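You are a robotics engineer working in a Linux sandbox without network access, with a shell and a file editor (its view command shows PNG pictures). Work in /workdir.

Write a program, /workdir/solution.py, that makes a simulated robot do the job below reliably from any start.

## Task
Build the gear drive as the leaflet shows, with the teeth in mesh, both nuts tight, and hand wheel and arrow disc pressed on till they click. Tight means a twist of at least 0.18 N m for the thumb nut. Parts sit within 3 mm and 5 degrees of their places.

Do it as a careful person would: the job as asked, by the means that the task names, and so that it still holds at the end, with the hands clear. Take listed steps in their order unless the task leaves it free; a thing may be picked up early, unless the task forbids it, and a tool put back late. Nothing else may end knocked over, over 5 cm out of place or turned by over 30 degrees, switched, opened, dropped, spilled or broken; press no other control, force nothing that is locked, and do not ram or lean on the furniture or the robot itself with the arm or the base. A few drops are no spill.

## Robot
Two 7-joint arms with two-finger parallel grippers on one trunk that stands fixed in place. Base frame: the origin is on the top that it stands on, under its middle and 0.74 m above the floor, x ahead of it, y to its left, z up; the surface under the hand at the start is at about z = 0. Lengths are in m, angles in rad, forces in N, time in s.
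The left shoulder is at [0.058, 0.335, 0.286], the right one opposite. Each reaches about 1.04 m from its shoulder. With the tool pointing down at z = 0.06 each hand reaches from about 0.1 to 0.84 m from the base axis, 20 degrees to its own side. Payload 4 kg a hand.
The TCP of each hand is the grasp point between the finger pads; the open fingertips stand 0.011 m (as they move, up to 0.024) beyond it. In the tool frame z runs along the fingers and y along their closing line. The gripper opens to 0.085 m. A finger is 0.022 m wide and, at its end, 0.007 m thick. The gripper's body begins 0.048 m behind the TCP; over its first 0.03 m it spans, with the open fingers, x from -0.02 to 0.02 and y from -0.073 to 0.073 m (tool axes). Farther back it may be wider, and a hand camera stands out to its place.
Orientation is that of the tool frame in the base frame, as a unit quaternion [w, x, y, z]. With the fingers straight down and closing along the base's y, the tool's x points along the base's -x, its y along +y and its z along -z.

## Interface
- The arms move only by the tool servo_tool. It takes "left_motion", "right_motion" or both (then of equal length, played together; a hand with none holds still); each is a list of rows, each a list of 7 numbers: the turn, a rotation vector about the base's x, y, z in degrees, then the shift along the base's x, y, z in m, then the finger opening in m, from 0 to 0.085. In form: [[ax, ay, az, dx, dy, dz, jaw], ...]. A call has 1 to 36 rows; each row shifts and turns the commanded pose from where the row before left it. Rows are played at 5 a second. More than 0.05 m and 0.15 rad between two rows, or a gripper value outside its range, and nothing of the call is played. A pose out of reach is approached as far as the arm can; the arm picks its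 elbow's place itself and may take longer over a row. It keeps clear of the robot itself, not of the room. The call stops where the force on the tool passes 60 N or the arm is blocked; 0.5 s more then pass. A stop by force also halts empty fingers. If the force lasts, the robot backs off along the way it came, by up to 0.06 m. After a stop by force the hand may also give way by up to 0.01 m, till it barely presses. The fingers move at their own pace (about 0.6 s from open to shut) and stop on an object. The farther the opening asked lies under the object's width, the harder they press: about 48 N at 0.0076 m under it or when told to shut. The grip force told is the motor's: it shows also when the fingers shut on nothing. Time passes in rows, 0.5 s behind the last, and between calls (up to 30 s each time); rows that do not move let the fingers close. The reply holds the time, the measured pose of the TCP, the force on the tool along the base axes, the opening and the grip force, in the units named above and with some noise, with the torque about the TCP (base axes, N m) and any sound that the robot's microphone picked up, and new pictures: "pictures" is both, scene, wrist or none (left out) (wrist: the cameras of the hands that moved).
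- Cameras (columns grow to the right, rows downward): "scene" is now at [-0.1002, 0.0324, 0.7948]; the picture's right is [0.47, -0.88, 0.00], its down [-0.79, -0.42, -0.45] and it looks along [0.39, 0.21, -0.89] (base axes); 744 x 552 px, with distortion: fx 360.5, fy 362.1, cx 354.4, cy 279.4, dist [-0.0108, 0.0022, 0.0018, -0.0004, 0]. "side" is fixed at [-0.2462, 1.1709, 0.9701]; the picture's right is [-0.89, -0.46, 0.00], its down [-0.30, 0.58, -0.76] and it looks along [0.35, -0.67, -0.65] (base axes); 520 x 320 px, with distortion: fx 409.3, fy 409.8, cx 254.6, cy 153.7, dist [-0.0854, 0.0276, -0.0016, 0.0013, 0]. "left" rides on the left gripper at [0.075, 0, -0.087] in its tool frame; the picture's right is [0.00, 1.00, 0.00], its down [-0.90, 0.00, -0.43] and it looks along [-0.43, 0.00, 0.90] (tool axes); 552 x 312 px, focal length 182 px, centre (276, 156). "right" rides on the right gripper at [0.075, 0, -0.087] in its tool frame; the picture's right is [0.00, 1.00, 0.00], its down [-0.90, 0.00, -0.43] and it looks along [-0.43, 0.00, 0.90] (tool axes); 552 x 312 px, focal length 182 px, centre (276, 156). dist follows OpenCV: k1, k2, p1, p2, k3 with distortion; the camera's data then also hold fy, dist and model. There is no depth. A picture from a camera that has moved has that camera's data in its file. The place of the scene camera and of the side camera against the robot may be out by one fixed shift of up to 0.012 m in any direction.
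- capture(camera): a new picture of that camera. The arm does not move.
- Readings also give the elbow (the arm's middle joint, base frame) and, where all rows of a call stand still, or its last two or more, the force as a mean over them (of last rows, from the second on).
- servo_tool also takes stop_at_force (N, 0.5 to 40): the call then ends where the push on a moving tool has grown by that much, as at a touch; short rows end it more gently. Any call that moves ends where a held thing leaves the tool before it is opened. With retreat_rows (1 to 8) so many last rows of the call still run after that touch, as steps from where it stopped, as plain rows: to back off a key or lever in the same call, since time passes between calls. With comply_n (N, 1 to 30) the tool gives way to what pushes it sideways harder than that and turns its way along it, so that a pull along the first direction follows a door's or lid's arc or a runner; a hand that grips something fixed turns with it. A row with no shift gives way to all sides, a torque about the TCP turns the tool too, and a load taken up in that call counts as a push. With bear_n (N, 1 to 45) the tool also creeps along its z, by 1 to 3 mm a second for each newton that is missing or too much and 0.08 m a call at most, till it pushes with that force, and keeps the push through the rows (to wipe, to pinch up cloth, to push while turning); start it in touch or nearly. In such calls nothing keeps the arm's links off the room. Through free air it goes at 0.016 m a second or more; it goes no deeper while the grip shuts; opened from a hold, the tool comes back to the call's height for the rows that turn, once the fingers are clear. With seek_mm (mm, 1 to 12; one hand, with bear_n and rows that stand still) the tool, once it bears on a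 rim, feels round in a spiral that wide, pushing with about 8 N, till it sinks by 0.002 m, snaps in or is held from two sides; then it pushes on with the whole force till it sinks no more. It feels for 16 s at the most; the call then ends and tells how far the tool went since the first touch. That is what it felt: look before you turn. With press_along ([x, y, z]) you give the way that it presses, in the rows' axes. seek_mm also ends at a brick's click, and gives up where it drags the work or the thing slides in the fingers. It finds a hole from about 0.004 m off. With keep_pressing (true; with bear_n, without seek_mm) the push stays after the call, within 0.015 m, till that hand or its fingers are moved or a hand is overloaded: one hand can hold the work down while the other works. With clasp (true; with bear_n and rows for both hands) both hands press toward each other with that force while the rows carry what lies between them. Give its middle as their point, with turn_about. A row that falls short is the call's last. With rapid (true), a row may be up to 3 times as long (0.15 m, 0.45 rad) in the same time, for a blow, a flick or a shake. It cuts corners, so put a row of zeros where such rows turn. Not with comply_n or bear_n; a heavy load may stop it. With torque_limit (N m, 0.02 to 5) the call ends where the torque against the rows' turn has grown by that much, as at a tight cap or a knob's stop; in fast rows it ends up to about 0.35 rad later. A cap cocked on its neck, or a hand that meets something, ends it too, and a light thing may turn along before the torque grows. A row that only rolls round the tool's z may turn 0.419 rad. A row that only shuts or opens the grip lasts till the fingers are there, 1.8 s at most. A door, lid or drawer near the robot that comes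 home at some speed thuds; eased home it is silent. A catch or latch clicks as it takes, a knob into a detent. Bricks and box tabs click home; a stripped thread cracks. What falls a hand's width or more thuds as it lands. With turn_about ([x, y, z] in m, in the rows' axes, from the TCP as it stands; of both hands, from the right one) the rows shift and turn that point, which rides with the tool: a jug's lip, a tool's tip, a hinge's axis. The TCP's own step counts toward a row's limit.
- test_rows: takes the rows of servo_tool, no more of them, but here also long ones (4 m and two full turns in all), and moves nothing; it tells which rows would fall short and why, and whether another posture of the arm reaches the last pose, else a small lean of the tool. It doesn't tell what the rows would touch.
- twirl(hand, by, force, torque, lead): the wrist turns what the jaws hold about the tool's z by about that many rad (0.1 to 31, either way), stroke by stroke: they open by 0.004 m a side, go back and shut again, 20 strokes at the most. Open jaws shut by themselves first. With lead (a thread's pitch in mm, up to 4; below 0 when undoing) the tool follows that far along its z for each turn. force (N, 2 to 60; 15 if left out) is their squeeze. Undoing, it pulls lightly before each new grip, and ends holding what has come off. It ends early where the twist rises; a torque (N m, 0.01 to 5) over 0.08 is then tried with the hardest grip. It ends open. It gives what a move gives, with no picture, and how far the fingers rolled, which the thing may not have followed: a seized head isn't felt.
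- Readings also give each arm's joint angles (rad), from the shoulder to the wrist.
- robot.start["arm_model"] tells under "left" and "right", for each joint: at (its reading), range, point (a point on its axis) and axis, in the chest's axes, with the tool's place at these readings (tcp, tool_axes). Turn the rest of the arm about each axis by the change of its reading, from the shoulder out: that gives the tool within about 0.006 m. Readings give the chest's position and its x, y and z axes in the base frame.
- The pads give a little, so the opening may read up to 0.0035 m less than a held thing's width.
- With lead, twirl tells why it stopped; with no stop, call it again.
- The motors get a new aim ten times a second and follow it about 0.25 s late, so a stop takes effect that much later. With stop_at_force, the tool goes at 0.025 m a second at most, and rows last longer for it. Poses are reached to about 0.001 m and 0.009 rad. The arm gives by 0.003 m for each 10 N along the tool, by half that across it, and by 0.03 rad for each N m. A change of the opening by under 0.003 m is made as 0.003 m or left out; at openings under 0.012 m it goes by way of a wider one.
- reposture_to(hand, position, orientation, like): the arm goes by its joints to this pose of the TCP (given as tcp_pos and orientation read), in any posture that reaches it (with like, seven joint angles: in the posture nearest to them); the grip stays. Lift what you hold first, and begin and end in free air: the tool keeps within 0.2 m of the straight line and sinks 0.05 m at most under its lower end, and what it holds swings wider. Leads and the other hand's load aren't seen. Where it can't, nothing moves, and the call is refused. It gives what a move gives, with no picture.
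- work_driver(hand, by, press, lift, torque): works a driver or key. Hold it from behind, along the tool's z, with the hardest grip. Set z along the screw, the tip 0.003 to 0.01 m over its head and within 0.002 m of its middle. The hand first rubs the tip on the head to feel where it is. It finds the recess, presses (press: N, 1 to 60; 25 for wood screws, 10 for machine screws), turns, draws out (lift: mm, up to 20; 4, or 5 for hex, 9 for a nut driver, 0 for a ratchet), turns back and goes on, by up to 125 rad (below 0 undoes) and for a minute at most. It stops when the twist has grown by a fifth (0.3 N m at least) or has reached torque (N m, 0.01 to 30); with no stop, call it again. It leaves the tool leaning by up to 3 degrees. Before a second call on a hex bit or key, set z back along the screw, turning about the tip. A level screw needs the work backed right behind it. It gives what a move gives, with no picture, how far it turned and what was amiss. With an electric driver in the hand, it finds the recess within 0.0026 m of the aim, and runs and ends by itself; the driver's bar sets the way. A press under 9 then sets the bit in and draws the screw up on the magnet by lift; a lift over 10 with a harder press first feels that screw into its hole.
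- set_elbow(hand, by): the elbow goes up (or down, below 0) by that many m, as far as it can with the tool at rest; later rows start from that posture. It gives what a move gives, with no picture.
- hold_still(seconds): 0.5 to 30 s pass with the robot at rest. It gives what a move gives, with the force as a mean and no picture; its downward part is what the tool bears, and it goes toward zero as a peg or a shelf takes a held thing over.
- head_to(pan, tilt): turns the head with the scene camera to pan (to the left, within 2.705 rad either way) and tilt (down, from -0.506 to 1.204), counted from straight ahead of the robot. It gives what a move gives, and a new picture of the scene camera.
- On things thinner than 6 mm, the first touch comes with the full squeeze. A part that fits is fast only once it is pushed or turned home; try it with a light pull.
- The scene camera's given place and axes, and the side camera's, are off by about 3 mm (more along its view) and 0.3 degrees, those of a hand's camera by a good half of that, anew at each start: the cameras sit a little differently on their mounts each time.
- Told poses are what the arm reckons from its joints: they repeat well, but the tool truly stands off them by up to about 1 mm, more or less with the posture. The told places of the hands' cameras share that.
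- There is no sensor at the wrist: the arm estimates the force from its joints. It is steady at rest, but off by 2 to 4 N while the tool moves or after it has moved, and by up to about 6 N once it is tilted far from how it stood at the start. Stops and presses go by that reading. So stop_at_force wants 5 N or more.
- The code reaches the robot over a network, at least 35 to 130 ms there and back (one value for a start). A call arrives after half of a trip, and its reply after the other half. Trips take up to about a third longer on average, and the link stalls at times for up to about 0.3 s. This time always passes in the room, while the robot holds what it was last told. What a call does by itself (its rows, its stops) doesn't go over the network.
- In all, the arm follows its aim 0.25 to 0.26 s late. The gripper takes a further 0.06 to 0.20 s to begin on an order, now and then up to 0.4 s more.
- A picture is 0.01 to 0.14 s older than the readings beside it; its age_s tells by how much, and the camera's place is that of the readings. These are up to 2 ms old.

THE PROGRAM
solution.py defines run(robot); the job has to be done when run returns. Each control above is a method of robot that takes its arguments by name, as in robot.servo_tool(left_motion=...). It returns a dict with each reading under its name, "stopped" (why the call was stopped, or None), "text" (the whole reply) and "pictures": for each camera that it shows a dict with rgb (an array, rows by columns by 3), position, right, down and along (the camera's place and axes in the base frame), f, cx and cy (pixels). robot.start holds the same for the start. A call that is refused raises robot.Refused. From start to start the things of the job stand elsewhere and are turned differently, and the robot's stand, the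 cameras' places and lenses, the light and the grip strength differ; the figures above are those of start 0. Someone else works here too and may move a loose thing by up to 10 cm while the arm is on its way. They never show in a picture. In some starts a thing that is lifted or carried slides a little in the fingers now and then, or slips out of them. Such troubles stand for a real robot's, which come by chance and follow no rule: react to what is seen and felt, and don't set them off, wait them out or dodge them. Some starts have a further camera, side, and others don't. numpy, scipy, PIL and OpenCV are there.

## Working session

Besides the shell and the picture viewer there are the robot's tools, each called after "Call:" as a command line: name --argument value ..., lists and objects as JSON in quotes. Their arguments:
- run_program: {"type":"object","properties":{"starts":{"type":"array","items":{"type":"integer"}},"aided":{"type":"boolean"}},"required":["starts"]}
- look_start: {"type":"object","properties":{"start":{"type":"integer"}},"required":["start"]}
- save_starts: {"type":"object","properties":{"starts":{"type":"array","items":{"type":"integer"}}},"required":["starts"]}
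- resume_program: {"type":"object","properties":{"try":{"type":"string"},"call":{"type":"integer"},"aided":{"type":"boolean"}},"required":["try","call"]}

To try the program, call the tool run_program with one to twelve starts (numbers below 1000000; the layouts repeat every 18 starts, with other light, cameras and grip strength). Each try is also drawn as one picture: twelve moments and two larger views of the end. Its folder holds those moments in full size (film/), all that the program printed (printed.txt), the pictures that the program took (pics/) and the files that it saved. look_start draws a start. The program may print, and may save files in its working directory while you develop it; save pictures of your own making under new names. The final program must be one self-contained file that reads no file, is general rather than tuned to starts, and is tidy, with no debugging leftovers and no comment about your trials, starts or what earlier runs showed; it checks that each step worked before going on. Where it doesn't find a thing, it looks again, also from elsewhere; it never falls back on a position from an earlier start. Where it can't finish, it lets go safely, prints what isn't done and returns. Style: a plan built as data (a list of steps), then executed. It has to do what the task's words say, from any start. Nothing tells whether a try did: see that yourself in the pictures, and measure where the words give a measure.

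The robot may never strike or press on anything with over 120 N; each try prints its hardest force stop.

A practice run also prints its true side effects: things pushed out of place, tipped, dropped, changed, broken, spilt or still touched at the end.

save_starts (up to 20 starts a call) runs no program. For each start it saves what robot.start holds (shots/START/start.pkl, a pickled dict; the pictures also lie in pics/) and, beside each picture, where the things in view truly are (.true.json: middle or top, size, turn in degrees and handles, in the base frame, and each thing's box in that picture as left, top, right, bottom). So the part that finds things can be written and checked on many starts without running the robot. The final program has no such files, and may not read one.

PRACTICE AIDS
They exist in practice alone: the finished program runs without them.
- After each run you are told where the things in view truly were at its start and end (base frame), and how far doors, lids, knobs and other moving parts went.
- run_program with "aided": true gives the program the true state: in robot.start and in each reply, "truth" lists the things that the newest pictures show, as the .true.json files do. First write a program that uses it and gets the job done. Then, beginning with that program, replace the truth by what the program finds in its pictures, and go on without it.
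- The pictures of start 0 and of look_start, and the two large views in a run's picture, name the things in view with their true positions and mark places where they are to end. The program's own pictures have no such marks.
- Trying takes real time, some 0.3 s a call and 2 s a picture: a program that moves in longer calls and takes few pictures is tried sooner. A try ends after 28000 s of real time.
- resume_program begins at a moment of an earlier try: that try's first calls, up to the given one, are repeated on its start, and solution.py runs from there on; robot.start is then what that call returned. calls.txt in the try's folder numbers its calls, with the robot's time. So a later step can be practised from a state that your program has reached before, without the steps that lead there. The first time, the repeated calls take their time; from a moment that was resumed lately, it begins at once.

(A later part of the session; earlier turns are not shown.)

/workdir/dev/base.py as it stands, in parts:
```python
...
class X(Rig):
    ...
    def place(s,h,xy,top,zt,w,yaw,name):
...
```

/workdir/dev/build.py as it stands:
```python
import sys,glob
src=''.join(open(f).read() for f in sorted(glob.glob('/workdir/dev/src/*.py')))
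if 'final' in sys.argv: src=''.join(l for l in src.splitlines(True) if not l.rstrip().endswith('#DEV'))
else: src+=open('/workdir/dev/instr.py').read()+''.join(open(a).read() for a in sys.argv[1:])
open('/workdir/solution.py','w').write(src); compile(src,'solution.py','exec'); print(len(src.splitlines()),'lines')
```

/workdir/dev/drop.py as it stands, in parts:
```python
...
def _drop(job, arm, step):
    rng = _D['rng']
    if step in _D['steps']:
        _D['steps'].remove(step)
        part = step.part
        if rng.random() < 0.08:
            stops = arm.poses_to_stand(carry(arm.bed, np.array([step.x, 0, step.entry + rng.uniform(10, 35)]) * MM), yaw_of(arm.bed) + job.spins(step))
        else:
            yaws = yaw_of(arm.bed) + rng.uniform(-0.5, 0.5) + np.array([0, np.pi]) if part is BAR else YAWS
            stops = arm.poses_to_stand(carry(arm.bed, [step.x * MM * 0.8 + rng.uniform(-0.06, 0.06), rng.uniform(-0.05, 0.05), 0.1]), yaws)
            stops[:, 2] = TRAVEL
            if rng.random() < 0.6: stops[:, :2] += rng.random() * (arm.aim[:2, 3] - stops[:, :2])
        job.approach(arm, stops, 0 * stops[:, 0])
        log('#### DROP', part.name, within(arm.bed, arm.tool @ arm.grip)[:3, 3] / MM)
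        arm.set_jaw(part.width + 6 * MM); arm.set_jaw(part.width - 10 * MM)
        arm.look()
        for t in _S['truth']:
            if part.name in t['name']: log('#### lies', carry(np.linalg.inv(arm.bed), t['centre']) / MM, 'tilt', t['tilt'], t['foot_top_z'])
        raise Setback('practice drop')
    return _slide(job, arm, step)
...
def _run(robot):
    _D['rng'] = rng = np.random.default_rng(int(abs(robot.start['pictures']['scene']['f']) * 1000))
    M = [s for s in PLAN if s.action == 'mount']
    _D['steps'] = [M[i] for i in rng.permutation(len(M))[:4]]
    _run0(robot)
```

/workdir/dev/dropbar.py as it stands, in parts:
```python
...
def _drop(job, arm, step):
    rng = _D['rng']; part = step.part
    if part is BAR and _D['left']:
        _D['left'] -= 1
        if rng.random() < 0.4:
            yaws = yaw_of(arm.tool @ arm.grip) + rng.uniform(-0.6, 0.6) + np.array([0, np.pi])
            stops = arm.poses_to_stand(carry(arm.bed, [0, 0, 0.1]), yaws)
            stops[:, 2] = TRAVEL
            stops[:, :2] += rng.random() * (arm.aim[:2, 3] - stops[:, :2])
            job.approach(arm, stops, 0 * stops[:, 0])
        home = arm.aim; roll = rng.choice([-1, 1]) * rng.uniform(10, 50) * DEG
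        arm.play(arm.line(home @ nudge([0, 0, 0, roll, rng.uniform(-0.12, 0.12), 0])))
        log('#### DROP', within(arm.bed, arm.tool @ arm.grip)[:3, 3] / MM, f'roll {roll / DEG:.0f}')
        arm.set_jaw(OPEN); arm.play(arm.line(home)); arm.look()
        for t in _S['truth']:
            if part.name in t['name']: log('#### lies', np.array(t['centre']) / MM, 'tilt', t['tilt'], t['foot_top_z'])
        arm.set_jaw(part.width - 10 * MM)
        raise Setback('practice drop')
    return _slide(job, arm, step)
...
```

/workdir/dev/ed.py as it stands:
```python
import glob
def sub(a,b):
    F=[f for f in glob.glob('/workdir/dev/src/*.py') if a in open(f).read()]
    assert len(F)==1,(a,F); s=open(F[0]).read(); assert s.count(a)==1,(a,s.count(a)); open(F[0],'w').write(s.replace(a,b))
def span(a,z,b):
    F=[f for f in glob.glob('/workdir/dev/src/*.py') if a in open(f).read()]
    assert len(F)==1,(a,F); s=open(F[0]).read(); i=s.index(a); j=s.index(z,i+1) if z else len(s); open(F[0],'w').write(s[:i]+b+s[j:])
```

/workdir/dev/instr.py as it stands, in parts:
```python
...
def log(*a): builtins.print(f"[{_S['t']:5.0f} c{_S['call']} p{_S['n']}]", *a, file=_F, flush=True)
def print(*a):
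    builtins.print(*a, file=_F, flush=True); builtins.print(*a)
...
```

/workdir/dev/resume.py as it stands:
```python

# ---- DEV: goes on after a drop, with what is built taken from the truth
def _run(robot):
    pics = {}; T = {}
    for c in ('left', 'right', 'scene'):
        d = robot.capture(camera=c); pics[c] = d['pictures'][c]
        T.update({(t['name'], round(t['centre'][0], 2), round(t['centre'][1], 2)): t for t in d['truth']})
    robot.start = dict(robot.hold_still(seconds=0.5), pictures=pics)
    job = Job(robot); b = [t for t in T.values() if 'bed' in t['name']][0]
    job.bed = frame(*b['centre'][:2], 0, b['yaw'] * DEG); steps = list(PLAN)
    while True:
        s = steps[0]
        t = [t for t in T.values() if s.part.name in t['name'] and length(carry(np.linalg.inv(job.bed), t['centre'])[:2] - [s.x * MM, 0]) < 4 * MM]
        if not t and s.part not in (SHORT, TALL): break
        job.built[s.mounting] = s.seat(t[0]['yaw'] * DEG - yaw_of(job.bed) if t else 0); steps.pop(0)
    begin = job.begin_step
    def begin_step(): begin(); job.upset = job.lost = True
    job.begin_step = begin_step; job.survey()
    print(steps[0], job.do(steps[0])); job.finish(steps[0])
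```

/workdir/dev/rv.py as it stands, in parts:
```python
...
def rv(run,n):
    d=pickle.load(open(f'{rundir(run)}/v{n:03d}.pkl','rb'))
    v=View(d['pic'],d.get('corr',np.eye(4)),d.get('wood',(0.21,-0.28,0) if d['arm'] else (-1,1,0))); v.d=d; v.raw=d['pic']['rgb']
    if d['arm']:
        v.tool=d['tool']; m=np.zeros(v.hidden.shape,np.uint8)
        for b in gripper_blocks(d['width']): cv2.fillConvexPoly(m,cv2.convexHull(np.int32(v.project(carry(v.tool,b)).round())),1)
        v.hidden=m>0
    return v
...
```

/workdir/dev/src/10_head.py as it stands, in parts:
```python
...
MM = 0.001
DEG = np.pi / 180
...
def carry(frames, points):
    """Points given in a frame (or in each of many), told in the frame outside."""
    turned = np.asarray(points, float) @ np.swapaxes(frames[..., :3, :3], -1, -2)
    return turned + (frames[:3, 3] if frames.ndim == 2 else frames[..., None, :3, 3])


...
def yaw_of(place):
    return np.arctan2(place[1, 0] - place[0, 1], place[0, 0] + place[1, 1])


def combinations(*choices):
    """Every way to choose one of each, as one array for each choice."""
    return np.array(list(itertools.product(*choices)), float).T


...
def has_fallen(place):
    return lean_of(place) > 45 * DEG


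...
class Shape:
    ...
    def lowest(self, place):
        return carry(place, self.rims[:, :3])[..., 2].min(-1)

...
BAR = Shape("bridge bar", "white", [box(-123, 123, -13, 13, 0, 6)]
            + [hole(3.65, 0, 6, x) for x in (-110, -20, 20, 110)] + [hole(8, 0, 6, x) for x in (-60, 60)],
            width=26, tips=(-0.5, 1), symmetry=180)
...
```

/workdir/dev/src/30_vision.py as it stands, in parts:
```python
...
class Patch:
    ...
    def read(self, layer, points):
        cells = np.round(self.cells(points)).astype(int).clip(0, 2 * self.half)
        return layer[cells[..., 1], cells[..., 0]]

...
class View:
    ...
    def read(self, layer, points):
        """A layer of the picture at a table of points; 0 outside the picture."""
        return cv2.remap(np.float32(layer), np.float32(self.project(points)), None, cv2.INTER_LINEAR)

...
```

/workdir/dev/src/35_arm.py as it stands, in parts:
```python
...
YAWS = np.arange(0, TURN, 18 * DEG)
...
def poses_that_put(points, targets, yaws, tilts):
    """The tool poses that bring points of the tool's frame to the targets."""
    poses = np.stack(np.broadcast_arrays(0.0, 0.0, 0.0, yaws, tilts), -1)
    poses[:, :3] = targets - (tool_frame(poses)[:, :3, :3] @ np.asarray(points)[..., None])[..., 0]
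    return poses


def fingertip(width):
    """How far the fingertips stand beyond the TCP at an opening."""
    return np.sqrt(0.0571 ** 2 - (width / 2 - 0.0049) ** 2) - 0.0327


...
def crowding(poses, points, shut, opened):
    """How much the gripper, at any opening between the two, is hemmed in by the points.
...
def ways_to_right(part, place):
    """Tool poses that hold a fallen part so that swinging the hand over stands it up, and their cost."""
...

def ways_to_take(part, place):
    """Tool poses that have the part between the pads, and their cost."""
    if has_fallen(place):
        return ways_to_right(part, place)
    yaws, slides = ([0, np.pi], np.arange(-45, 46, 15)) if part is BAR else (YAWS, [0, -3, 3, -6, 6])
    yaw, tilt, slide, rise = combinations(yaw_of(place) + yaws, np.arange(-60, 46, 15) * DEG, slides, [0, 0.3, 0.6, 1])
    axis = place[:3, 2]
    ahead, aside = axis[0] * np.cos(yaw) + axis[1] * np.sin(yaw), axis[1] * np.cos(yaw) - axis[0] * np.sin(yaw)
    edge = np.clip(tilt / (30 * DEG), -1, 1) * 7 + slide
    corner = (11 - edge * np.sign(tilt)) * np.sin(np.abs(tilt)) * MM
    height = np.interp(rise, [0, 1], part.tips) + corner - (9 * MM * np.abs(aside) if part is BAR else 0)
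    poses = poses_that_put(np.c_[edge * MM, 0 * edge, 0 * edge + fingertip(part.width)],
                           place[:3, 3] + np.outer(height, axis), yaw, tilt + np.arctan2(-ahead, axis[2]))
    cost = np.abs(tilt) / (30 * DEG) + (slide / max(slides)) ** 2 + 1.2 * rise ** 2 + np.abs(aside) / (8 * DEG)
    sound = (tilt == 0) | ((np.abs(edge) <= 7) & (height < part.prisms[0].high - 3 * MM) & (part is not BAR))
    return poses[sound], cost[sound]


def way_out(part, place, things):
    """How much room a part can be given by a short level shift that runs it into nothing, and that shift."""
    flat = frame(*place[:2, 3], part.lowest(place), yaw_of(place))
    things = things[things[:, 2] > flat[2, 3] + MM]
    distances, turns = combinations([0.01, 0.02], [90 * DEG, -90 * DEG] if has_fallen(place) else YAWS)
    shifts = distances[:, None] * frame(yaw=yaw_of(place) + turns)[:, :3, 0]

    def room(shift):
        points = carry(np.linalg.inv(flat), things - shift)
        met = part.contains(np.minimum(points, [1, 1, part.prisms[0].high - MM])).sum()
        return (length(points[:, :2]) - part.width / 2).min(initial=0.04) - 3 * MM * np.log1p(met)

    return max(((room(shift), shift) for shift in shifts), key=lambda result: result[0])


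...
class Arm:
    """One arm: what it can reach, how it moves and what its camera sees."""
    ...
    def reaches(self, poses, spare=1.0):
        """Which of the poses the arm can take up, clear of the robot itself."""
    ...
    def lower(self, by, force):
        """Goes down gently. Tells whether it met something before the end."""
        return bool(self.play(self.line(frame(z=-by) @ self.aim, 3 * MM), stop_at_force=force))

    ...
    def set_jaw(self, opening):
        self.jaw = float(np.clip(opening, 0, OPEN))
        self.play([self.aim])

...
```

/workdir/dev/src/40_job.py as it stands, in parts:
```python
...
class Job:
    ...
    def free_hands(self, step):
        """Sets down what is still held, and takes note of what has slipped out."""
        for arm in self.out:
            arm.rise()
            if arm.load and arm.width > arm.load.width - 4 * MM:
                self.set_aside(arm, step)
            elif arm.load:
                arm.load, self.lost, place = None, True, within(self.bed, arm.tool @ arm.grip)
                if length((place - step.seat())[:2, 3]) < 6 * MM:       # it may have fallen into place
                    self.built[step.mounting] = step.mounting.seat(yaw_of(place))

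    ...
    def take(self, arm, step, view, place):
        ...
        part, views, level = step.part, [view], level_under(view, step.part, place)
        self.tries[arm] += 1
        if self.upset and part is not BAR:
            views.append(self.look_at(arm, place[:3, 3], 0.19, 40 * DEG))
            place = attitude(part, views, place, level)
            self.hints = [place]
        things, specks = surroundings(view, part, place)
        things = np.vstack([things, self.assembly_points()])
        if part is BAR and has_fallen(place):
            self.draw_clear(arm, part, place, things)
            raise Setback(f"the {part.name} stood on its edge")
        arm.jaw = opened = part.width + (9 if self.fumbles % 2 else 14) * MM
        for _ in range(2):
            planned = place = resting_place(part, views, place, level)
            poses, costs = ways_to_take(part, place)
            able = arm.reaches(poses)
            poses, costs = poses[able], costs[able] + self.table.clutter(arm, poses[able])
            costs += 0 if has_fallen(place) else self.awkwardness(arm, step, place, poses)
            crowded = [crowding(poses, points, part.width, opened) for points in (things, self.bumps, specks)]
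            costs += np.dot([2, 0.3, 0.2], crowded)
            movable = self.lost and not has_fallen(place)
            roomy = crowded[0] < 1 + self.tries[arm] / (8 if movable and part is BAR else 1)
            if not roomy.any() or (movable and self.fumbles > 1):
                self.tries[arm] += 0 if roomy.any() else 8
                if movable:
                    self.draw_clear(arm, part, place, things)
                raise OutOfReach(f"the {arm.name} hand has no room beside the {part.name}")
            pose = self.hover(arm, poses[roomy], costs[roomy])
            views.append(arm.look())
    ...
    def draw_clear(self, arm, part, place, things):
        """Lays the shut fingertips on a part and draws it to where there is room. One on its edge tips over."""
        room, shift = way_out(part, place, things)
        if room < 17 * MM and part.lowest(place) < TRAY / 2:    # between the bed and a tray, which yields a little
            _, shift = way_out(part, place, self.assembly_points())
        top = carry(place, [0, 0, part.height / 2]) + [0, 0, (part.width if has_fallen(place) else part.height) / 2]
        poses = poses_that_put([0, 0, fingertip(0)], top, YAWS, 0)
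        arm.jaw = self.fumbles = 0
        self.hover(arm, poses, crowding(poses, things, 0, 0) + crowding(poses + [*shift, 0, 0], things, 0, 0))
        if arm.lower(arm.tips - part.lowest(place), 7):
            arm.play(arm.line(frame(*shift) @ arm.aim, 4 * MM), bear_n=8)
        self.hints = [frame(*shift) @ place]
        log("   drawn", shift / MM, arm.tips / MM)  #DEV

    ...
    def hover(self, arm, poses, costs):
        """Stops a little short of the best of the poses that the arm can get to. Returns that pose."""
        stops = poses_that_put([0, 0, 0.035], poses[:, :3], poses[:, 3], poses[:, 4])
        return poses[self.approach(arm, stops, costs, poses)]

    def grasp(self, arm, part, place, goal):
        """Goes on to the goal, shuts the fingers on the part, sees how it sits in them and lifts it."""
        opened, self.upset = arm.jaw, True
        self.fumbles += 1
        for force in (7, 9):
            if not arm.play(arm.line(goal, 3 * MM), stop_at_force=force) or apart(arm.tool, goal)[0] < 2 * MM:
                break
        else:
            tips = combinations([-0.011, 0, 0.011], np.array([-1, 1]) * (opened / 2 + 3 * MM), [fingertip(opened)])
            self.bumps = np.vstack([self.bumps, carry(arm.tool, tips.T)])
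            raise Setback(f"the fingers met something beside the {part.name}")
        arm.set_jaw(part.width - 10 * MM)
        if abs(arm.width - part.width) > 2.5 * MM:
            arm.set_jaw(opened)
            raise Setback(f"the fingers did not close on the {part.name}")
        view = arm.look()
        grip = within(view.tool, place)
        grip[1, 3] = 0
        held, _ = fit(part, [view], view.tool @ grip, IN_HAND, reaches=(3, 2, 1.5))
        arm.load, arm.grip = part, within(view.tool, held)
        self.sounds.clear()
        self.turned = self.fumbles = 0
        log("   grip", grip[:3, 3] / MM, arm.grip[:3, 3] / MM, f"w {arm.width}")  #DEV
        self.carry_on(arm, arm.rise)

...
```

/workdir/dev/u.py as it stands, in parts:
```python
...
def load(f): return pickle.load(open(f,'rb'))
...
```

View /workdir/tmp/v.png

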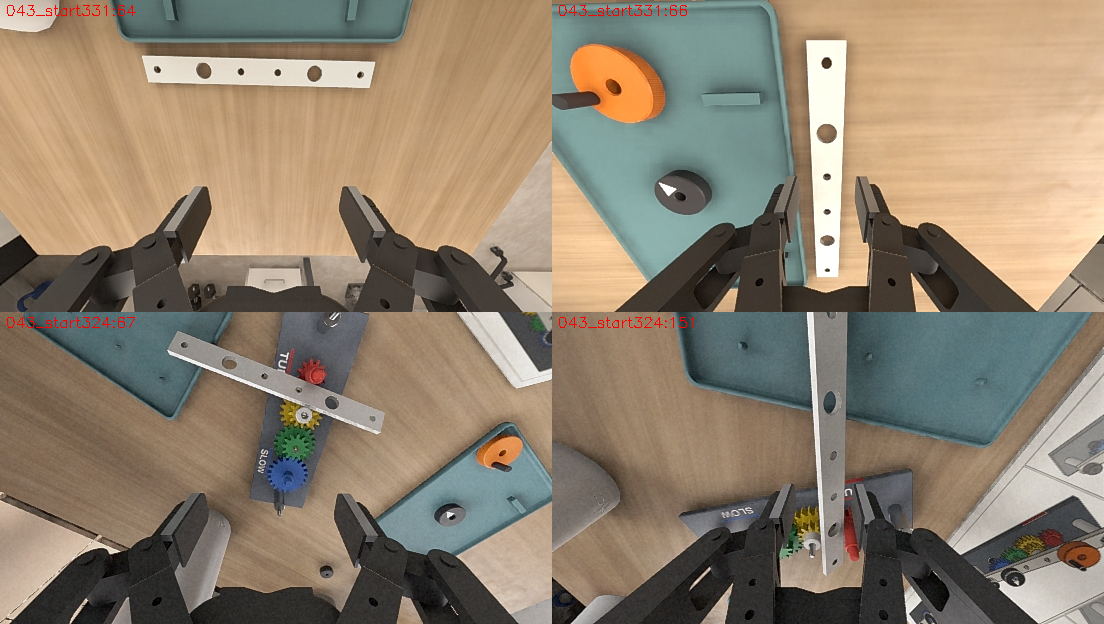

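```bash
cd /workdir && sed -n '272,275p;501,504p' runs/043_start324/calls.txt | cut -c1-200; python - <<'E'
exec(open('/workdir/dev/rv.py').read())
a=Arm.__new__(Arm); a.load=None
for side in (-1,1):
  a.shoulder=np.array([0.06,0.33*side,0.286])
  for x in (0.291,0.331,0.376):
    print(side,x,a.reaches(poses_that_put([0,0,fingertip(0)],[x,-0.412,0.006],YAWS,0)).sum())
E
```

```text
272 506.9 s servo_tool
273 508.1 s servo_tool
274 509.4 s servo_tool
275 511.1 s servo_tool
501 1221.4 s servo_tool
502 1222.4 s servo_tool
503 1224.0 s servo_tool
504 1225.6 s servo_tool
-1 0.291 0
-1 0.331 17
-1 0.376 18
1 0.291 0
1 0.331 0
1 0.376 0
```

```bash
cd /workdir && python - <<'E'
import sys; sys.path.insert(0,'dev')
from ed import *
span('def ways_to_take(','def way_out(','''def ways_to_take_bar(place):
    """Tool poses that have the bar between the pads, however it is rolled, and their cost."""
    x, y, z = place[:3, 0]
    way, slide, rise = combinations([1, -1], np.arange(-45, 46, 15), [0, 0.3, 0.6, 1])
    depth = fingertip(BAR.width) + np.interp(rise, [0, 1], BAR.tips) - 9 * MM * abs(place[2, 1])
    poses = poses_that_put(np.c_[slide * MM, 0 * slide, depth], place[:3, 3],
                           np.arctan2(way * y, way * x), way * np.arcsin(z))
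    return poses, (slide / 45) ** 2 + 1.2 * rise ** 2


def ways_to_take(part, place):
    """Tool poses that have the part between the pads, and their cost."""
    if part is BAR:
        return ways_to_take_bar(place)
    if has_fallen(place):
        return ways_to_right(part, place)
    yaw, tilt, slide, rise = combinations(yaw_of(place) + YAWS, np.arange(-60, 46, 15) * DEG,
                                          [0, -3, 3, -6, 6], [0, 0.3, 0.6, 1])
    axis = place[:3, 2]
    ahead, aside = axis[0] * np.cos(yaw) + axis[1] * np.sin(yaw), axis[1] * np.cos(yaw) - axis[0] * np.sin(yaw)
    edge = np.clip(tilt / (30 * DEG), -1, 1) * 7 + slide
    corner = (11 - edge * np.sign(tilt)) * np.sin(np.abs(tilt)) * MM
    height = np.interp(rise, [0, 1], part.tips) + corner
    poses = poses_that_put(np.c_[edge * MM, 0 * edge, 0 * edge + fingertip(part.width)],
                           place[:3, 3] + np.outer(height, axis), yaw, tilt + np.arctan2(-ahead, axis[2]))
    cost = np.abs(tilt) / (30 * DEG) + (slide / 6) ** 2 + 1.2 * rise ** 2 + np.abs(aside) / (8 * DEG)
    sound = (tilt == 0) | ((np.abs(edge) <= 7) & (height < part.prisms[0].high - 3 * MM))
    return poses[sound], cost[sound]


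''')
sub("if arm.load and arm.width > arm.load.width - 4 * MM:","if arm.load and arm.width > arm.jaw + 3 * MM:")
sub('''        if part is BAR and has_fallen(place):
            self.draw_clear(arm, part, place, things)
''','''        if part is BAR and has_fallen(place) and not self.fumbles:
            self.draw_clear(arm, part, place, things)
            self.fumbles = 1
''')
sub("movable = self.lost and not has_fallen(place)","movable = self.lost and (part is BAR or not has_fallen(place))")
span("        top = carry(place, [0, 0, part.height / 2]) + [0, 0,","        if arm.lower(arm.tips - part.lowest(place), 7):",'''        along, yaws = combinations([0, 0.04, -0.04, 0.085, -0.085] if part is BAR else [0], YAWS)
        tops = carry(place, np.outer(along, [1, 0, 0]) + [0, 0, part.height / 2])
        tops[:, 2] += (part.width if has_fallen(place) else part.height) / 2
        poses = poses_that_put([0, 0, fingertip(0)], tops, yaws, 0)
        ends = poses + [*shift, 0, 0]
        arm.jaw = self.fumbles = 0
        self.hover(arm, poses, crowding(poses, things, 0, 0) + crowding(ends, things, 0, 0)
                   + 20 * np.abs(along) + 5 * ~arm.reaches(ends, 0))
''')
sub('''        arm.set_jaw(part.width - 10 * MM)
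        if abs(arm.width - part.width) > 2.5 * MM:
''','''        rolled = part is BAR and abs(place[2, 1]) > 0.3         # then it may stand up between the fingers
        widths = np.array([part.width, part.height if rolled else part.width])
        arm.set_jaw(widths.min() - 10 * MM)
        log("   closed", arm.width / MM)  #DEV
        if np.abs(arm.width - widths).min() > 2.5 * MM:
''')
E
python dev/build.py dev/resume.py
```

```text
1835 lines
```

Call:
resume_program --try "043_start324" --call 252 --aided true

```text
start 324: the program ran to its end; ended at 738 s after 121 calls; force stops 0; side effects: none; picture: runs/044_start324/film.png
truly, at the start (base frame, m): gear drive bed middle [0.303, 0.323, 0.031], turned -154.0 degrees; red pinion middle [0.415, 0.58, 0.03], turned -90.0 degrees; yellow double gear middle [0.33, 0.5, 0.015], turned -90.0 degrees; green double gear middle [0.325, 0.582, 0.015], turned -90.0 degrees; blue gear middle [0.415, 0.502, 0.02], turned -90.0 degrees; short spacer middle [0.154, 0.49, 0.005], turned 146.0 degrees; short spacer middle [0.138, 0.541, 0.005], turned 74.0 degrees; tall spacer middle [0.22, 0.602, 0.015], turned 107.0 degrees; bridge bar middle [0.345, -0.046, 0.016], turned 0.0 degrees; thumb nut middle [0.125, -0.029, 0.008], turned -85.0 degrees; thumb nut middle [0.116, 0.079, 0.008], turned -99.0 degrees; orange hand wheel middle [0.453, 0.075, 0.02], turned -157.0 degrees; black arrow disc middle [0.35, 0.022, 0.011], turned 0.0 degrees; fittings tray middle [0.345, 0.01, 0.007], turned -90.0 degrees; gear tray middle [0.33, 0.54, 0.006], turned -90.0 degrees; teal t-shirt middle [0.292, 0.838, 0.044], its own corners (two of the hem, then the upper outer ends) [[0.198, 0.83, 0.003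], [0.302, 0.856, 0.002], [0.211, 0.709, 0.012], [0.223, 0.897, 0.001]], the middle of its top edge [0.402, 0.806, 0.005], 12% lying open
truly, at the end (base frame, m): gear drive bed middle [0.303, 0.323, 0.031], turned -154.0 degrees; red pinion middle [0.357, 0.35, 0.037], turned -128.0 degrees; yellow double gear middle [0.321, 0.332, 0.022], turned -98.0 degrees; green double gear middle [0.285, 0.314, 0.032], turned -131.0 degrees; blue gear middle [0.249, 0.297, 0.047], turned -27.0 degrees; short spacer middle [0.321, 0.332, 0.036], turned -172.0 degrees; short spacer middle [0.285, 0.314, 0.017], turned -30.0 degrees; tall spacer middle [0.25, 0.297, 0.022], turned 115.0 degrees; bridge bar middle [0.304, 0.323, 0.046], turned -154.0 degrees; thumb nut middle [0.125, -0.029, 0.008], turned -85.0 degrees; thumb nut middle [0.116, 0.079, 0.008], turned -99.0 degrees; orange hand wheel middle [0.453, 0.075, 0.02], turned -157.0 degrees; black arrow disc middle [0.35, 0.022, 0.011], turned 0.0 degrees; teal t-shirt middle [0.292, 0.838, 0.044], its own corners (two of the hem, then the upper outer ends) [[0.198, 0.83, 0.003], [0.302, 0.856, 0.002], [0.211, 0.709, 0.012], [0.223, 0.897, 0.001]], the middle of its top edge [0.402, 0.806, 0.005], 12% lying open; gear tray middle [0.33, 0.54, 0.006], turned -90.0 degrees
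mount the bridge bar at +0 mm: the bridge bar stood on its edge
mount the bridge bar at +0 mm True
```

```bash
cd /workdir && grep -E "drawn|^mount|vs truth|closed|heard|another" runs/044_start324/log.txt | cut -c1-110; python - <<'E'
s=open('/workdir/dev/dropbar.py').read()
s=s.replace("if rng.random() < 0.4:","if rng.random() < 0.8:")
s=s.replace("yaws = yaw_of(arm.tool @ arm.grip) + rng.uniform(-0.6, 0.6)","yaws = yaw_of(arm.bed) + rng.uniform(-0.5, 0.5)")
s=s.replace("stops[:, :2] += rng.random() *","stops[:, :2] += rng.random() ** 2 *")
s=s.replace("rng.uniform(10, 50)","rng.uniform(0, 25)").replace("rng.uniform(-0.12, 0.12)","rng.uniform(-0.05, 0.05)")
open('/workdir/dev/dropbar.py','w').write(s)
E
python dev/build.py dev/dropbar.py
```

```text
[  549 c22 p11]    test_rows: [ 0.2  0.7  0.3 -1.9 -0. ] left hand would fall short: row 11, 12, 13, 14 (row 1
[  549 c23 p11]    test_rows: [ 0.2  0.7  0.3 -1.9 -0. ] left hand would fall short: row 13, 14, 15, 16 (row 1
[  549 c24 p11]    test_rows: [ 0.2  0.7  0.3 -1.9 -0. ] left hand would fall short: row 12, 13, 14, 15, 16 (r
[  549 c25 p11]    test_rows: [ 0.2  0.7  0.3 -1.9 -0. ] left hand would fall short: row 16, 17, 18 (row 16: j
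[  549 c26 p11]    test_rows: [ 0.2  0.7  0.3 -1.9 -0. ] left hand would fall short: row 12, 13, 14, 15 (row 1
[  575 c41 p15]    vs truth [ 0.2 -0.1 -0.5] spin -0.1 lean 0/0 foot 0.0
[  595 c49 p16]    drawn [-0.6 20.  -0. ] 37.996851402881646
[  595 c49 p16]    another way
[  609 c57 p18]    vs truth [-0.1 -0.6  0.3] spin -2.1 lean 37/38 foot 0.008
[  614 c59 p18]    closed 6.1000000000000005
[  616 c61 p19]    another way
[  660 c86 p25]    vs truth [ 0.1 -0.2 -0.5] spin 0.1 lean 0/0 foot 0.0
[  678 c94 p26]    drawn [ 0.1 10.  -0. ] 25.26424344051271
mount the bridge bar at +0 mm: the bridge bar stood on its edge
[  708 c105 p29]    vs truth [-0.1 -0.7  0.4] spin -0.3 lean 0/0 foot 0.0
[  713 c107 p29]    closed 25.9
[  720 c113 p31]    vs truth [-0.1  0.1 -0.5] spin 0.1 lean 0/0 foot 0.07
[  726 c118 p32]    vs truth [-0.6 -0.5 -0.1] spin 0.1 lean 0/0 foot 0.043
mount the bridge bar at +0 mm True
1845 lines
```

Call:
run_program --starts '[342,344,349,351,353,354,356,358]' --aided true

```text
start 342: the program ran to its end; ended at 488 s after 266 calls; force stops 0; side effects: none; picture: runs/045_start342/film.png
truly, at the start (base frame, m): gear drive bed middle [0.303, 0.323, 0.031], turned -154.0 degrees; red pinion middle [0.415, 0.58, 0.03], turned -90.0 degrees; yellow double gear middle [0.33, 0.5, 0.015], turned -90.0 degrees; green double gear middle [0.325, 0.582, 0.015], turned -90.0 degrees; blue gear middle [0.415, 0.502, 0.02], turned -90.0 degrees; short spacer middle [0.154, 0.49, 0.005], turned 146.0 degrees; short spacer middle [0.138, 0.541, 0.005], turned 74.0 degrees; tall spacer middle [0.22, 0.602, 0.015], turned 107.0 degrees; bridge bar middle [0.345, -0.046, 0.016], turned 0.0 degrees; thumb nut middle [0.125,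 -0.029, 0.008], turned -85.0 degrees; thumb nut middle [0.116, 0.079, 0.008], turned -99.0 degrees; orange hand wheel middle [0.453, 0.075, 0.02], turned -157.0 degrees; black arrow disc middle [0.35, 0.022, 0.011], turned 0.0 degrees; fittings tray middle [0.345, 0.01, 0.007], turned -90.0 degrees; gear tray middle [0.33, 0.54, 0.006], turned -90.0 degrees; gear drive leaflet middle [0.593, 0.352, 0.133], turned -87.0 degrees
truly, at the end (base frame, m): gear drive bed middle [0.303, 0.323, 0.031], turned -154.0 degrees; red pinion middle [0.357, 0.35, 0.037], turned -76.0 degrees; yellow double gear middle [0.321, 0.332, 0.022], turned -111.0 degrees; green double gear middle [0.286, 0.314, 0.032], turned -125.0 degrees; blue gear middle [0.249, 0.297, 0.047], turned -28.0 degrees; short spacer middle [0.321, 0.332, 0.036], turned 138.0 degrees; short spacer middle [0.285, 0.315, 0.017], turned -26.0 degrees; tall spacer middle [0.249, 0.297, 0.022], turned 115.0 degrees; bridge bar middle [0.303, 0.323, 0.046], turned 26.0 degrees; thumb nut middle [0.125, -0.029, 0.008], turned -85.0 degrees; thumb nut middle [0.116, 0.079, 0.008], turned -99.0 degrees; orange hand wheel middle [0.453, 0.075, 0.02], turned -157.0 degrees; black arrow disc middle [0.35, 0.022, 0.011], turned 0.0 degrees; teal t-shirt middle [0.292, 0.838, 0.044], its own corners (two of the hem, then the upper outer ends) [[0.198, 0.83, 0.003], [0.302, 0.856, 0.002], [0.211, 0.709, 0.012], [0.223, 0.897, 0.001]], the middle of its top edge [0.402, 0.806, 0.005], 12% lying open; gear tray middle [0.33, 0.54, 0.006], turned -90.0 degrees
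mount the bridge bar at +0 mm: practice drop
mount the bridge bar at +0 mm: practice drop
mount the bridge bar at +0 mm: practice drop
True

start 344: the program ran to its end; ended at 667 s after 338 calls; force stops 0; side effects: none; picture: runs/045_start344/film.png
truly, at the start (base frame, m): gear drive bed middle [0.28, 0.299, 0.031], turned -2.0 degrees; red pinion middle [0.415, 0.58, 0.03], turned -90.0 degrees; yellow double gear middle [0.33, 0.5, 0.015], turned -90.0 degrees; green double gear middle [0.325, 0.582, 0.015], turned -90.0 degrees; blue gear middle [0.415, 0.502, 0.02], turned -90.0 degrees; short spacer middle [0.194, 0.482, 0.005], turned 177.0 degrees; short spacer middle [0.176, 0.552, 0.005], turned -79.0 degrees; tall spacer middle [0.081, 0.496, 0.01], turned -170.0 degrees; bridge bar middle [0.345, -0.046, 0.016], turned 0.0 degrees; thumb nut middle [0.109, 0.054, 0.008], turned 137.0 degrees; thumb nut middle [0.248, 0.091, 0.014], turned 163.0 degrees; orange hand wheel middle [0.437, 0.059, 0.02], turned -48.0 degrees; black arrow disc middle [0.333, 0.045, 0.011], turned -90.0 degrees; gear tray middle [0.33, 0.54, 0.006], turned -90.0 degrees; fittings tray middle [0.345, 0.01, 0.007], turned -90.0 degrees; gear drive leaflet middle [0.602, 0.266, 0.133], turned -89.0 degrees
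truly, at the end (base frame, m): gear drive bed middle [0.28, 0.299, 0.031], turned -2.0 degrees; red pinion middle [0.22, 0.301, 0.037], turned 161.0 degrees; yellow double gear middle [0.26, 0.3, 0.022], turned -152.0 degrees; green double gear middle [0.3, 0.299, 0.032], turned -19.0 degrees; blue gear middle [0.34, 0.298, 0.047], turned -63.0 degrees; short spacer middle [0.26, 0.3, 0.036], turned 171.0 degrees; short spacer middle [0.3, 0.299, 0.017], turned -62.0 degrees; tall spacer middle [0.34, 0.297, 0.022], turned 151.0 degrees; bridge bar middle [0.28, 0.299, 0.046], turned -2.0 degrees; thumb nut middle [0.109, 0.054, 0.008], turned 137.0 degrees; thumb nut middle [0.248, 0.091, 0.014], turned 163.0 degrees; orange hand wheel middle [0.437, 0.059, 0.02], turned -48.0 degrees; black arrow disc middle [0.333, 0.045, 0.011], turned -90.0 degrees; teal t-shirt middle [0.292, 0.838, 0.044], its own corners (two of the hem, then the upper outer ends) [[0.198, 0.83, 0.003], [0.302, 0.856, 0.002], [0.211, 0.709, 0.012], [0.223, 0.897, 0.001]], the middle of its top edge [0.402, 0.806, 0.005], 12% lying open; gear tray middle [0.33, 0.54, 0.006], turned -90.0 degrees
mount the bridge bar at +0 mm: practice drop
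mount the bridge bar at +0 mm: practice drop
mount the bridge bar at +0 mm: practice drop
True

start 349: the program ran to its end; ended at 614 s after 302 calls; force stops 0; side effects: none; picture: runs/045_start349/film.png
truly, at the start (base frame, m): gear drive bed middle [0.253, 0.032, 0.031], turned -174.0 degrees; red pinion middle [0.365, 0.28, 0.03], turned -90.0 degrees; yellow double gear middle [0.28, 0.2, 0.015], turned -90.0 degrees; green double gear middle [0.275, 0.282, 0.015], turned -90.0 degrees; blue gear middle [0.365, 0.202, 0.02], turned -90.0 degrees; short spacer middle [0.142, 0.276, 0.005], turned -31.0 degrees; short spacer middle [0.028, 0.203, 0.005], turned -151.0 degrees; tall spacer middle [0.181, 0.215, 0.015], turned 31.0 degrees; bridge bar middle [0.295, -0.346, 0.016], turned 0.0 degrees; thumb nut middle [0.055, -0.22, 0.008], turned 81.0 degrees; thumb nut middle [0.185, -0.261, 0.013], turned 94.0 degrees; orange hand wheel middle [0.39, -0.275, 0.02], turned 113.0 degrees; black arrow disc middle [0.301, -0.286, 0.011], turned -54.0 degrees; gear drive leaflet middle [0.529, 0.031, 0.133], turned -90.0 degrees; gear tray middle [0.28, 0.24, 0.006], turned -90.0 degrees; fittings tray middle [0.295, -0.29, 0.007], turned -90.0 degrees
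truly, at the end (base frame, m): gear drive bed middle [0.253, 0.032, 0.031], turned -174.0 degrees; red pinion middle [0.313, 0.039, 0.037], turned -78.0 degrees; yellow double gear middle [0.273, 0.035, 0.022], turned -142.0 degrees; green double gear middle [0.233, 0.03, 0.032], turned -10.0 degrees; blue gear middle [0.194, 0.026, 0.047], turned -55.0 degrees; tall spacer middle [0.193, 0.026, 0.022], turned 19.0 degrees; bridge bar middle [0.253, 0.032, 0.046], turned 6.0 degrees; thumb nut middle [0.055, -0.22, 0.008], turned 81.0 degrees; thumb nut middle [0.185, -0.261, 0.013], turned 93.0 degrees; orange hand wheel middle [0.39, -0.275, 0.02], turned 113.0 degrees; black arrow disc middle [0.301, -0.286, 0.011], turned -54.0 degrees; teal t-shirt middle [0.242, 0.538, 0.044], its own corners (two of the hem, then the upper outer ends) [[0.148, 0.53, 0.003], [0.252, 0.556, 0.002], [0.161, 0.409, 0.012], [0.173, 0.597, 0.001]], the middle of its top edge [0.352, 0.506, 0.005], 12% lying open
mount the bridge bar at +0 mm: practice drop
mount the bridge bar at +0 mm: practice drop
mount the bridge bar at +0 mm: the bridge bar is not at its place
mount the bridge bar at +0 mm: practice drop
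True

start 351: the program ran to its end; ended at 754 s after 374 calls; force stops 0; side effects: none; picture: runs/045_start351/film.png
truly, at the start (base frame, m): gear drive bed middle [0.196, 0.069, 0.031], turned 171.0 degrees; red pinion middle [0.365, 0.33, 0.03], turned -90.0 degrees; yellow double gear middle [0.28, 0.25, 0.015], turned -90.0 degrees; green double gear middle [0.275, 0.332, 0.015], turned -90.0 degrees; blue gear middle [0.365, 0.252, 0.02], turned -90.0 degrees; short spacer middle [0.18, 0.262, 0.01], turned -73.0 degrees; short spacer middle [0.01, 0.252, 0.005], turned -113.0 degrees; tall spacer middle [0.112, 0.213, 0.01], turned -132.0 degrees; bridge bar middle [0.295, -0.296, 0.016], turned 0.0 degrees; thumb nut middle [0.045, -0.18, 0.008], turned 156.0 degrees; thumb nut middle [0.176, -0.253, 0.013], turned -70.0 degrees; orange hand wheel middle [0.385, -0.219, 0.02], turned 31.0 degrees; black arrow disc middle [0.283, -0.205, 0.011], turned -90.0 degrees; gear drive leaflet middle [0.553, 0.029, 0.133], turned -89.0 degrees; gear tray middle [0.28, 0.29, 0.006], turned -90.0 degrees; fittings tray middle [0.295, -0.24, 0.007], turned -90.0 degrees
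truly, at the end (base frame, m): gear drive bed middle [0.196, 0.069, 0.031], turned 171.0 degrees; red pinion middle [0.255, 0.06, 0.037], turned -3.0 degrees; yellow double gear middle [0.216, 0.067, 0.022], turned -30.0 degrees; green double gear middle [0.176, 0.072, 0.032], turned -32.0 degrees; blue gear middle [0.136, 0.079, 0.047], turned -65.0 degrees; short spacer middle [0.216, 0.067, 0.036], turned -49.0 degrees; tall spacer middle [0.137, 0.079, 0.022], turned 166.0 degrees; bridge bar middle [0.195, 0.07, 0.046], turned -9.0 degrees; thumb nut middle [0.045, -0.18, 0.008], turned 156.0 degrees; thumb nut middle [0.176, -0.253, 0.013], turned -70.0 degrees; orange hand wheel middle [0.385, -0.219, 0.02], turned 31.0 degrees; black arrow disc middle [0.283, -0.205, 0.011], turned -90.0 degrees; teal t-shirt middle [0.242, 0.588, 0.044], its own corners (two of the hem, then the upper outer ends) [[0.148, 0.58, 0.003], [0.252, 0.606, 0.002], [0.161, 0.459, 0.012], [0.173, 0.647, 0.001]], the middle of its top edge [0.352, 0.556, 0.005], 12% lying open
mount the bridge bar at +0 mm: practice drop
mount the bridge bar at +0 mm: the bridge bar is not at its place
mount the bridge bar at +0 mm: practice drop
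mount the bridge bar at +0 mm: the bridge bar is not at its place
True

start 353: the program ran to its end; ended at 693 s after 329 calls; force stops 0; side effects: none; picture: runs/045_start353/film.png
truly, at the start (base frame, m): gear drive bed middle [0.271, 0.047, 0.031], turned 0.0 degrees; red pinion middle [0.415, 0.38, 0.03], turned -90.0 degrees; yellow double gear middle [0.33, 0.3, 0.015], turned -90.0 degrees; green double gear middle [0.325, 0.382, 0.015], turned -90.0 degrees; blue gear middle [0.415, 0.302, 0.02], turned -90.0 degrees; short spacer middle [0.232, 0.316, 0.01], turned -9.0 degrees; short spacer middle [0.172, 0.38, 0.005], turned -118.0 degrees; tall spacer middle [0.111, 0.271, 0.01], turned -83.0 degrees; bridge bar middle [0.345, -0.246, 0.016], turned 0.0 degrees; thumb nut middle [0.131, -0.152, 0.008], turned -109.0 degrees; thumb nut middle [0.085, -0.207, 0.008], turned -52.0 degrees; orange hand wheel middle [0.425, -0.155, 0.02], turned -90.0 degrees; black arrow disc middle [0.302, -0.151, 0.011], turned -82.0 degrees; gear drive leaflet middle [0.595, 0.08, 0.133], turned -90.0 degrees; fittings tray middle [0.345, -0.19, 0.007], turned -90.0 degrees; gear tray middle [0.33, 0.34, 0.006], turned -90.0 degrees
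truly, at the end (base frame, m): gear drive bed middle [0.271, 0.047, 0.031], turned 0.0 degrees; red pinion middle [0.211, 0.047, 0.037], turned 0.0 degrees; yellow double gear middle [0.251, 0.047, 0.022], turned -36.0 degrees; green double gear middle [0.291, 0.046, 0.032], turned -159.0 degrees; blue gear middle [0.331, 0.046, 0.047], turned -49.0 degrees; short spacer middle [0.291, 0.047, 0.017], turned -28.0 degrees; short spacer middle [0.251, 0.047, 0.036], turned -82.0 degrees; tall spacer middle [0.331, 0.047, 0.022], turned -29.0 degrees; bridge bar middle [0.272, 0.046, 0.046], turned 0.0 degrees; thumb nut middle [0.131, -0.152, 0.008], turned -109.0 degrees; thumb nut middle [0.085, -0.207, 0.008], turned -52.0 degrees; orange hand wheel middle [0.425, -0.155, 0.02], turned -90.0 degrees; black arrow disc middle [0.302, -0.151, 0.011], turned -82.0 degrees; teal t-shirt middle [0.292, 0.638, 0.044], its own corners (two of the hem, then the upper outer ends) [[0.198, 0.63, 0.003], [0.302, 0.656, 0.002], [0.211, 0.509, 0.012], [0.223, 0.697, 0.001]], the middle of its top edge [0.402, 0.606, 0.005], 12% lying open
mount the short spacer at +20 mm: the short spacer is not where it was
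mount the bridge bar at +0 mm: practice drop
mount the bridge bar at +0 mm: practice drop
mount the bridge bar at +0 mm: practice drop
mount the bridge bar at +0 mm: the bridge bar is not at its place
True

start 354: the program ran to its end; ended at 565 s after 296 calls; force stops 0; side effects: none; picture: runs/045_start354/film.png
truly, at the start (base frame, m): gear drive bed middle [0.306, -0.159, 0.031], turned 7.0 degrees; red pinion middle [0.415, 0.23, 0.03], turned -90.0 degrees; yellow double gear middle [0.33, 0.15, 0.015], turned -90.0 degrees; green double gear middle [0.325, 0.232, 0.015], turned -90.0 degrees; blue gear middle [0.415, 0.152, 0.02], turned -90.0 degrees; short spacer middle [0.155, 0.124, 0.005], turned -162.0 degrees; short spacer middle [0.125, 0.222, 0.005], turned 139.0 degrees; tall spacer middle [0.081, 0.167, 0.01], turned -28.0 degrees; bridge bar middle [0.345, -0.396, 0.016], turned 0.0 degrees; thumb nut middle [0.113, -0.252, 0.008], turned 138.0 degrees; thumb nut middle [0.24, -0.293, 0.013], turned 101.0 degrees; orange hand wheel middle [0.408, -0.329, 0.02], turned 49.0 degrees; black arrow disc middle [0.324, -0.271, 0.011], turned 138.0 degrees; gear drive leaflet middle [0.599, -0.051, 0.133], turned -91.0 degrees; fittings tray middle [0.345, -0.34, 0.007], turned -90.0 degrees; gear tray middle [0.33, 0.19, 0.006], turned -90.0 degrees
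truly, at the end (base frame, m): gear drive bed middle [0.306, -0.159, 0.031], turned 7.0 degrees; red pinion middle [0.247, -0.166, 0.037], turned -149.0 degrees; yellow double gear middle [0.287, -0.161, 0.022], turned -29.0 degrees; green double gear middle [0.326, -0.157, 0.032], turned -9.0 degrees; blue gear middle [0.366, -0.152, 0.047], turned -58.0 degrees; short spacer middle [0.286, -0.161, 0.036], turned -85.0 degrees; short spacer middle [0.326, -0.156, 0.017], turned 128.0 degrees; tall spacer middle [0.366, -0.152, 0.022], turned -24.0 degrees; bridge bar middle [0.306, -0.159, 0.046], turned 7.0 degrees; thumb nut middle [0.113, -0.252, 0.008], turned 138.0 degrees; thumb nut middle [0.24, -0.293, 0.013], turned 101.0 degrees; orange hand wheel middle [0.408, -0.329, 0.02], turned 49.0 degrees; black arrow disc middle [0.324, -0.271, 0.011], turned 138.0 degrees; teal t-shirt middle [0.292, 0.488, 0.044], its own corners (two of the hem, then the upper outer ends) [[0.198, 0.48, 0.003], [0.302, 0.506, 0.002], [0.211, 0.359, 0.012], [0.223, 0.547, 0.001]], the middle of its top edge [0.402, 0.456, 0.005], 12% lying open
mount the bridge bar at +0 mm: practice drop
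mount the bridge bar at +0 mm: practice drop
mount the bridge bar at +0 mm: practice drop
True

start 356: the program ran to its end; ended at 885 s after 401 calls; force stops 0; side effects: none; picture: runs/045_start356/film.png
truly, at the start (base frame, m): gear drive bed middle [0.326, 0.012, 0.031], turned 9.0 degrees; red pinion middle [0.415, 0.28, 0.03], turned -90.0 degrees; yellow double gear middle [0.33, 0.2, 0.015], turned -90.0 degrees; green double gear middle [0.325, 0.282, 0.015], turned -90.0 degrees; blue gear middle [0.415, 0.202, 0.02], turned -90.0 degrees; short spacer middle [0.051, 0.163, 0.005], turned -32.0 degrees; short spacer middle [0.228, 0.257, 0.01], turned 137.0 degrees; tall spacer middle [0.164, 0.171, 0.01], turned 30.0 degrees; bridge bar middle [0.345, -0.346, 0.016], turned 0.0 degrees; thumb nut middle [0.191, -0.214, 0.008], turned -147.0 degrees; thumb nut middle [0.237, -0.3, 0.013], turned 9.0 degrees; orange hand wheel middle [0.364, -0.245, 0.02], turned 13.0 degrees; black arrow disc middle [0.286, -0.226, 0.011], turned 79.0 degrees; gear drive leaflet middle [0.599, -0.075, 0.133], turned -90.0 degrees; gear tray middle [0.33, 0.24, 0.006], turned -90.0 degrees; fittings tray middle [0.345, -0.29, 0.007], turned -90.0 degrees
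truly, at the end (base frame, m): gear drive bed middle [0.326, 0.012, 0.031], turned 9.0 degrees; red pinion middle [0.267, 0.003, 0.037], turned -163.0 degrees; yellow double gear middle [0.307, 0.009, 0.022], turned -140.0 degrees; green double gear middle [0.346, 0.015, 0.032], turned -27.0 degrees; blue gear middle [0.386, 0.021, 0.047], turned -42.0 degrees; tall spacer middle [0.385, 0.022, 0.022], turned 39.0 degrees; bridge bar middle [0.327, 0.013, 0.046], turned 9.0 degrees; thumb nut middle [0.191, -0.214, 0.008], turned -147.0 degrees; thumb nut middle [0.237, -0.3, 0.013], turned 9.0 degrees; orange hand wheel middle [0.364, -0.245, 0.02], turned 12.0 degrees; black arrow disc middle [0.286, -0.226, 0.011], turned 79.0 degrees; teal t-shirt middle [0.292, 0.538, 0.044], its own corners (two of the hem, then the upper outer ends) [[0.198, 0.53, 0.003], [0.302, 0.556, 0.002], [0.211, 0.409, 0.012], [0.223, 0.597, 0.001]], the middle of its top edge [0.402, 0.506, 0.005], 12% lying open
mount the bridge bar at +0 mm: practice drop
mount the bridge bar at +0 mm: practice drop
mount the bridge bar at +0 mm: the bridge bar is not at its place
mount the bridge bar at +0 mm: practice drop
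True

start 358: the program ran to its end; ended at 783 s after 384 calls; force stops 0; side effects: none; picture: runs/045_start358/film.png
truly, at the start (base frame, m): gear drive bed middle [0.317, 0.247, 0.031], turned -61.0 degrees; red pinion middle [0.633, 0.4, 0.03], turned -135.0 degrees; yellow double gear middle [0.516, 0.403, 0.015], turned -135.0 degrees; green double gear middle [0.571, 0.465, 0.015], turned -135.0 degrees; blue gear middle [0.578, 0.344, 0.02], turned -135.0 degrees; short spacer middle [0.496, 0.541, 0.01], turned -35.0 degrees; short spacer middle [0.336, 0.538, 0.005], turned -140.0 degrees; tall spacer middle [0.348, 0.619, 0.01], turned -176.0 degrees; bridge bar middle [0.141, 0.006, 0.016], turned -45.0 degrees; thumb nut middle [0.06, 0.192, 0.008], turned 125.0 degrees; thumb nut middle [0.158, 0.164, 0.013], turned 18.0 degrees; orange hand wheel middle [0.262, 0.014, 0.02], turned -135.0 degrees; black arrow disc middle [0.171, 0.085, 0.011], turned -50.0 degrees; gear drive leaflet middle [0.548, 0.06, 0.133], turned -135.0 degrees; gear tray middle [0.544, 0.431, 0.006], turned -135.0 degrees; fittings tray middle [0.18, 0.046, 0.007], turned -135.0 degrees
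truly, at the end (base frame, m): gear drive bed middle [0.317, 0.247, 0.031], turned -61.0 degrees; red pinion middle [0.288, 0.3, 0.037], turned -157.0 degrees; yellow double gear middle [0.308, 0.265, 0.022], turned -58.0 degrees; green double gear middle [0.327, 0.23, 0.032], turned -84.0 degrees; blue gear middle [0.346, 0.195, 0.047], turned -120.0 degrees; short spacer middle [0.308, 0.265, 0.036], turned -66.0 degrees; short spacer middle [0.327, 0.229, 0.017], turned 151.0 degrees; tall spacer middle [0.347, 0.195, 0.022], turned 177.0 degrees; bridge bar middle [0.318, 0.247, 0.046], turned -61.0 degrees; thumb nut middle [0.06, 0.192, 0.008], turned 125.0 degrees; thumb nut middle [0.158, 0.164, 0.013], turned 18.0 degrees; orange hand wheel middle [0.262, 0.014, 0.02], turned -135.0 degrees; black arrow disc middle [0.171, 0.085, 0.011], turned -50.0 degrees
mount the red pinion at -60 mm: the red pinion is not where it was
mount the green double gear at +20 mm: the green double gear has slid too far up the fingers
mount the bridge bar at +0 mm: practice drop
mount the bridge bar at +0 mm: the bridge bar is not at its place
mount the bridge bar at +0 mm: practice drop
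True
```

```bash
cd /workdir && grep -l UNEXPECTED runs/04[0-5]*/log.txt; grep -h "#### lies" runs/045_*/log.txt | sed 's/.*tilt/tilt/' | tr '\n' ';'; python - <<'E'
import sys; sys.path.insert(0,'dev')
from ed import *
sub('''def ways_to_take_bar(place):''','''def grip_widths(part, place):
    """The openings at which the fingers may hold a part. A rolled bar may stand up between them."""
    return np.array([part.width, part.height] if part is BAR and abs(place[2, 1]) > 0.3 else [part.width])


def ways_to_take_bar(place):''')
sub('''        rolled = part is BAR and abs(place[2, 1]) > 0.3         # then it may stand up between the fingers
        widths = np.array([part.width, part.height if rolled else part.width])
''','''        widths = grip_widths(part, place)
''')
sub('''            crowded = [crowding(poses, points, part.width, opened) for points in (things, self.bumps, specks)]
''','''            shut = grip_widths(part, place).min()
            crowded = [crowding(poses, points, shut, opened) for points in (things, self.bumps, specks)]
''')
s=open('dev/drop.py').read()
open('dev/drop.py','w').write(s.replace("if rng.random() < 0.6: stops","if rng.random() < 0.75: stops").replace("s.action == 'mount']","s.action == 'mount' and s.part is not BAR]").replace("[:4]]","[:3]]"))
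E
python dev/build.py dev/drop.py
```

```text
tilt 175 [0.0, 0.018];tilt 0 [0.0, 0.006];tilt 0 [0.0, 0.006];tilt 0 [0.0, 0.006];tilt 180 [0.0, 0.006];tilt 180 [0.0, 0.006];tilt 165 [0.008, 0.079];tilt 180 [0.0, 0.006];tilt 166 [0.0, 0.023];tilt 162 [0.0, 0.081];tilt 0 [0.0, 0.006];tilt 0 [0.0, 0.006];tilt 180 [0.0, 0.006];tilt 21 [0.009, 0.071];tilt 15 [0.0, 0.021];tilt 6 [0.045, 0.067];tilt 53 [0.0, 0.092];tilt 7 [0.0, 0.026];tilt 180 [0.0, 0.006];tilt 0 [0.0, 0.006];1852 lines
```

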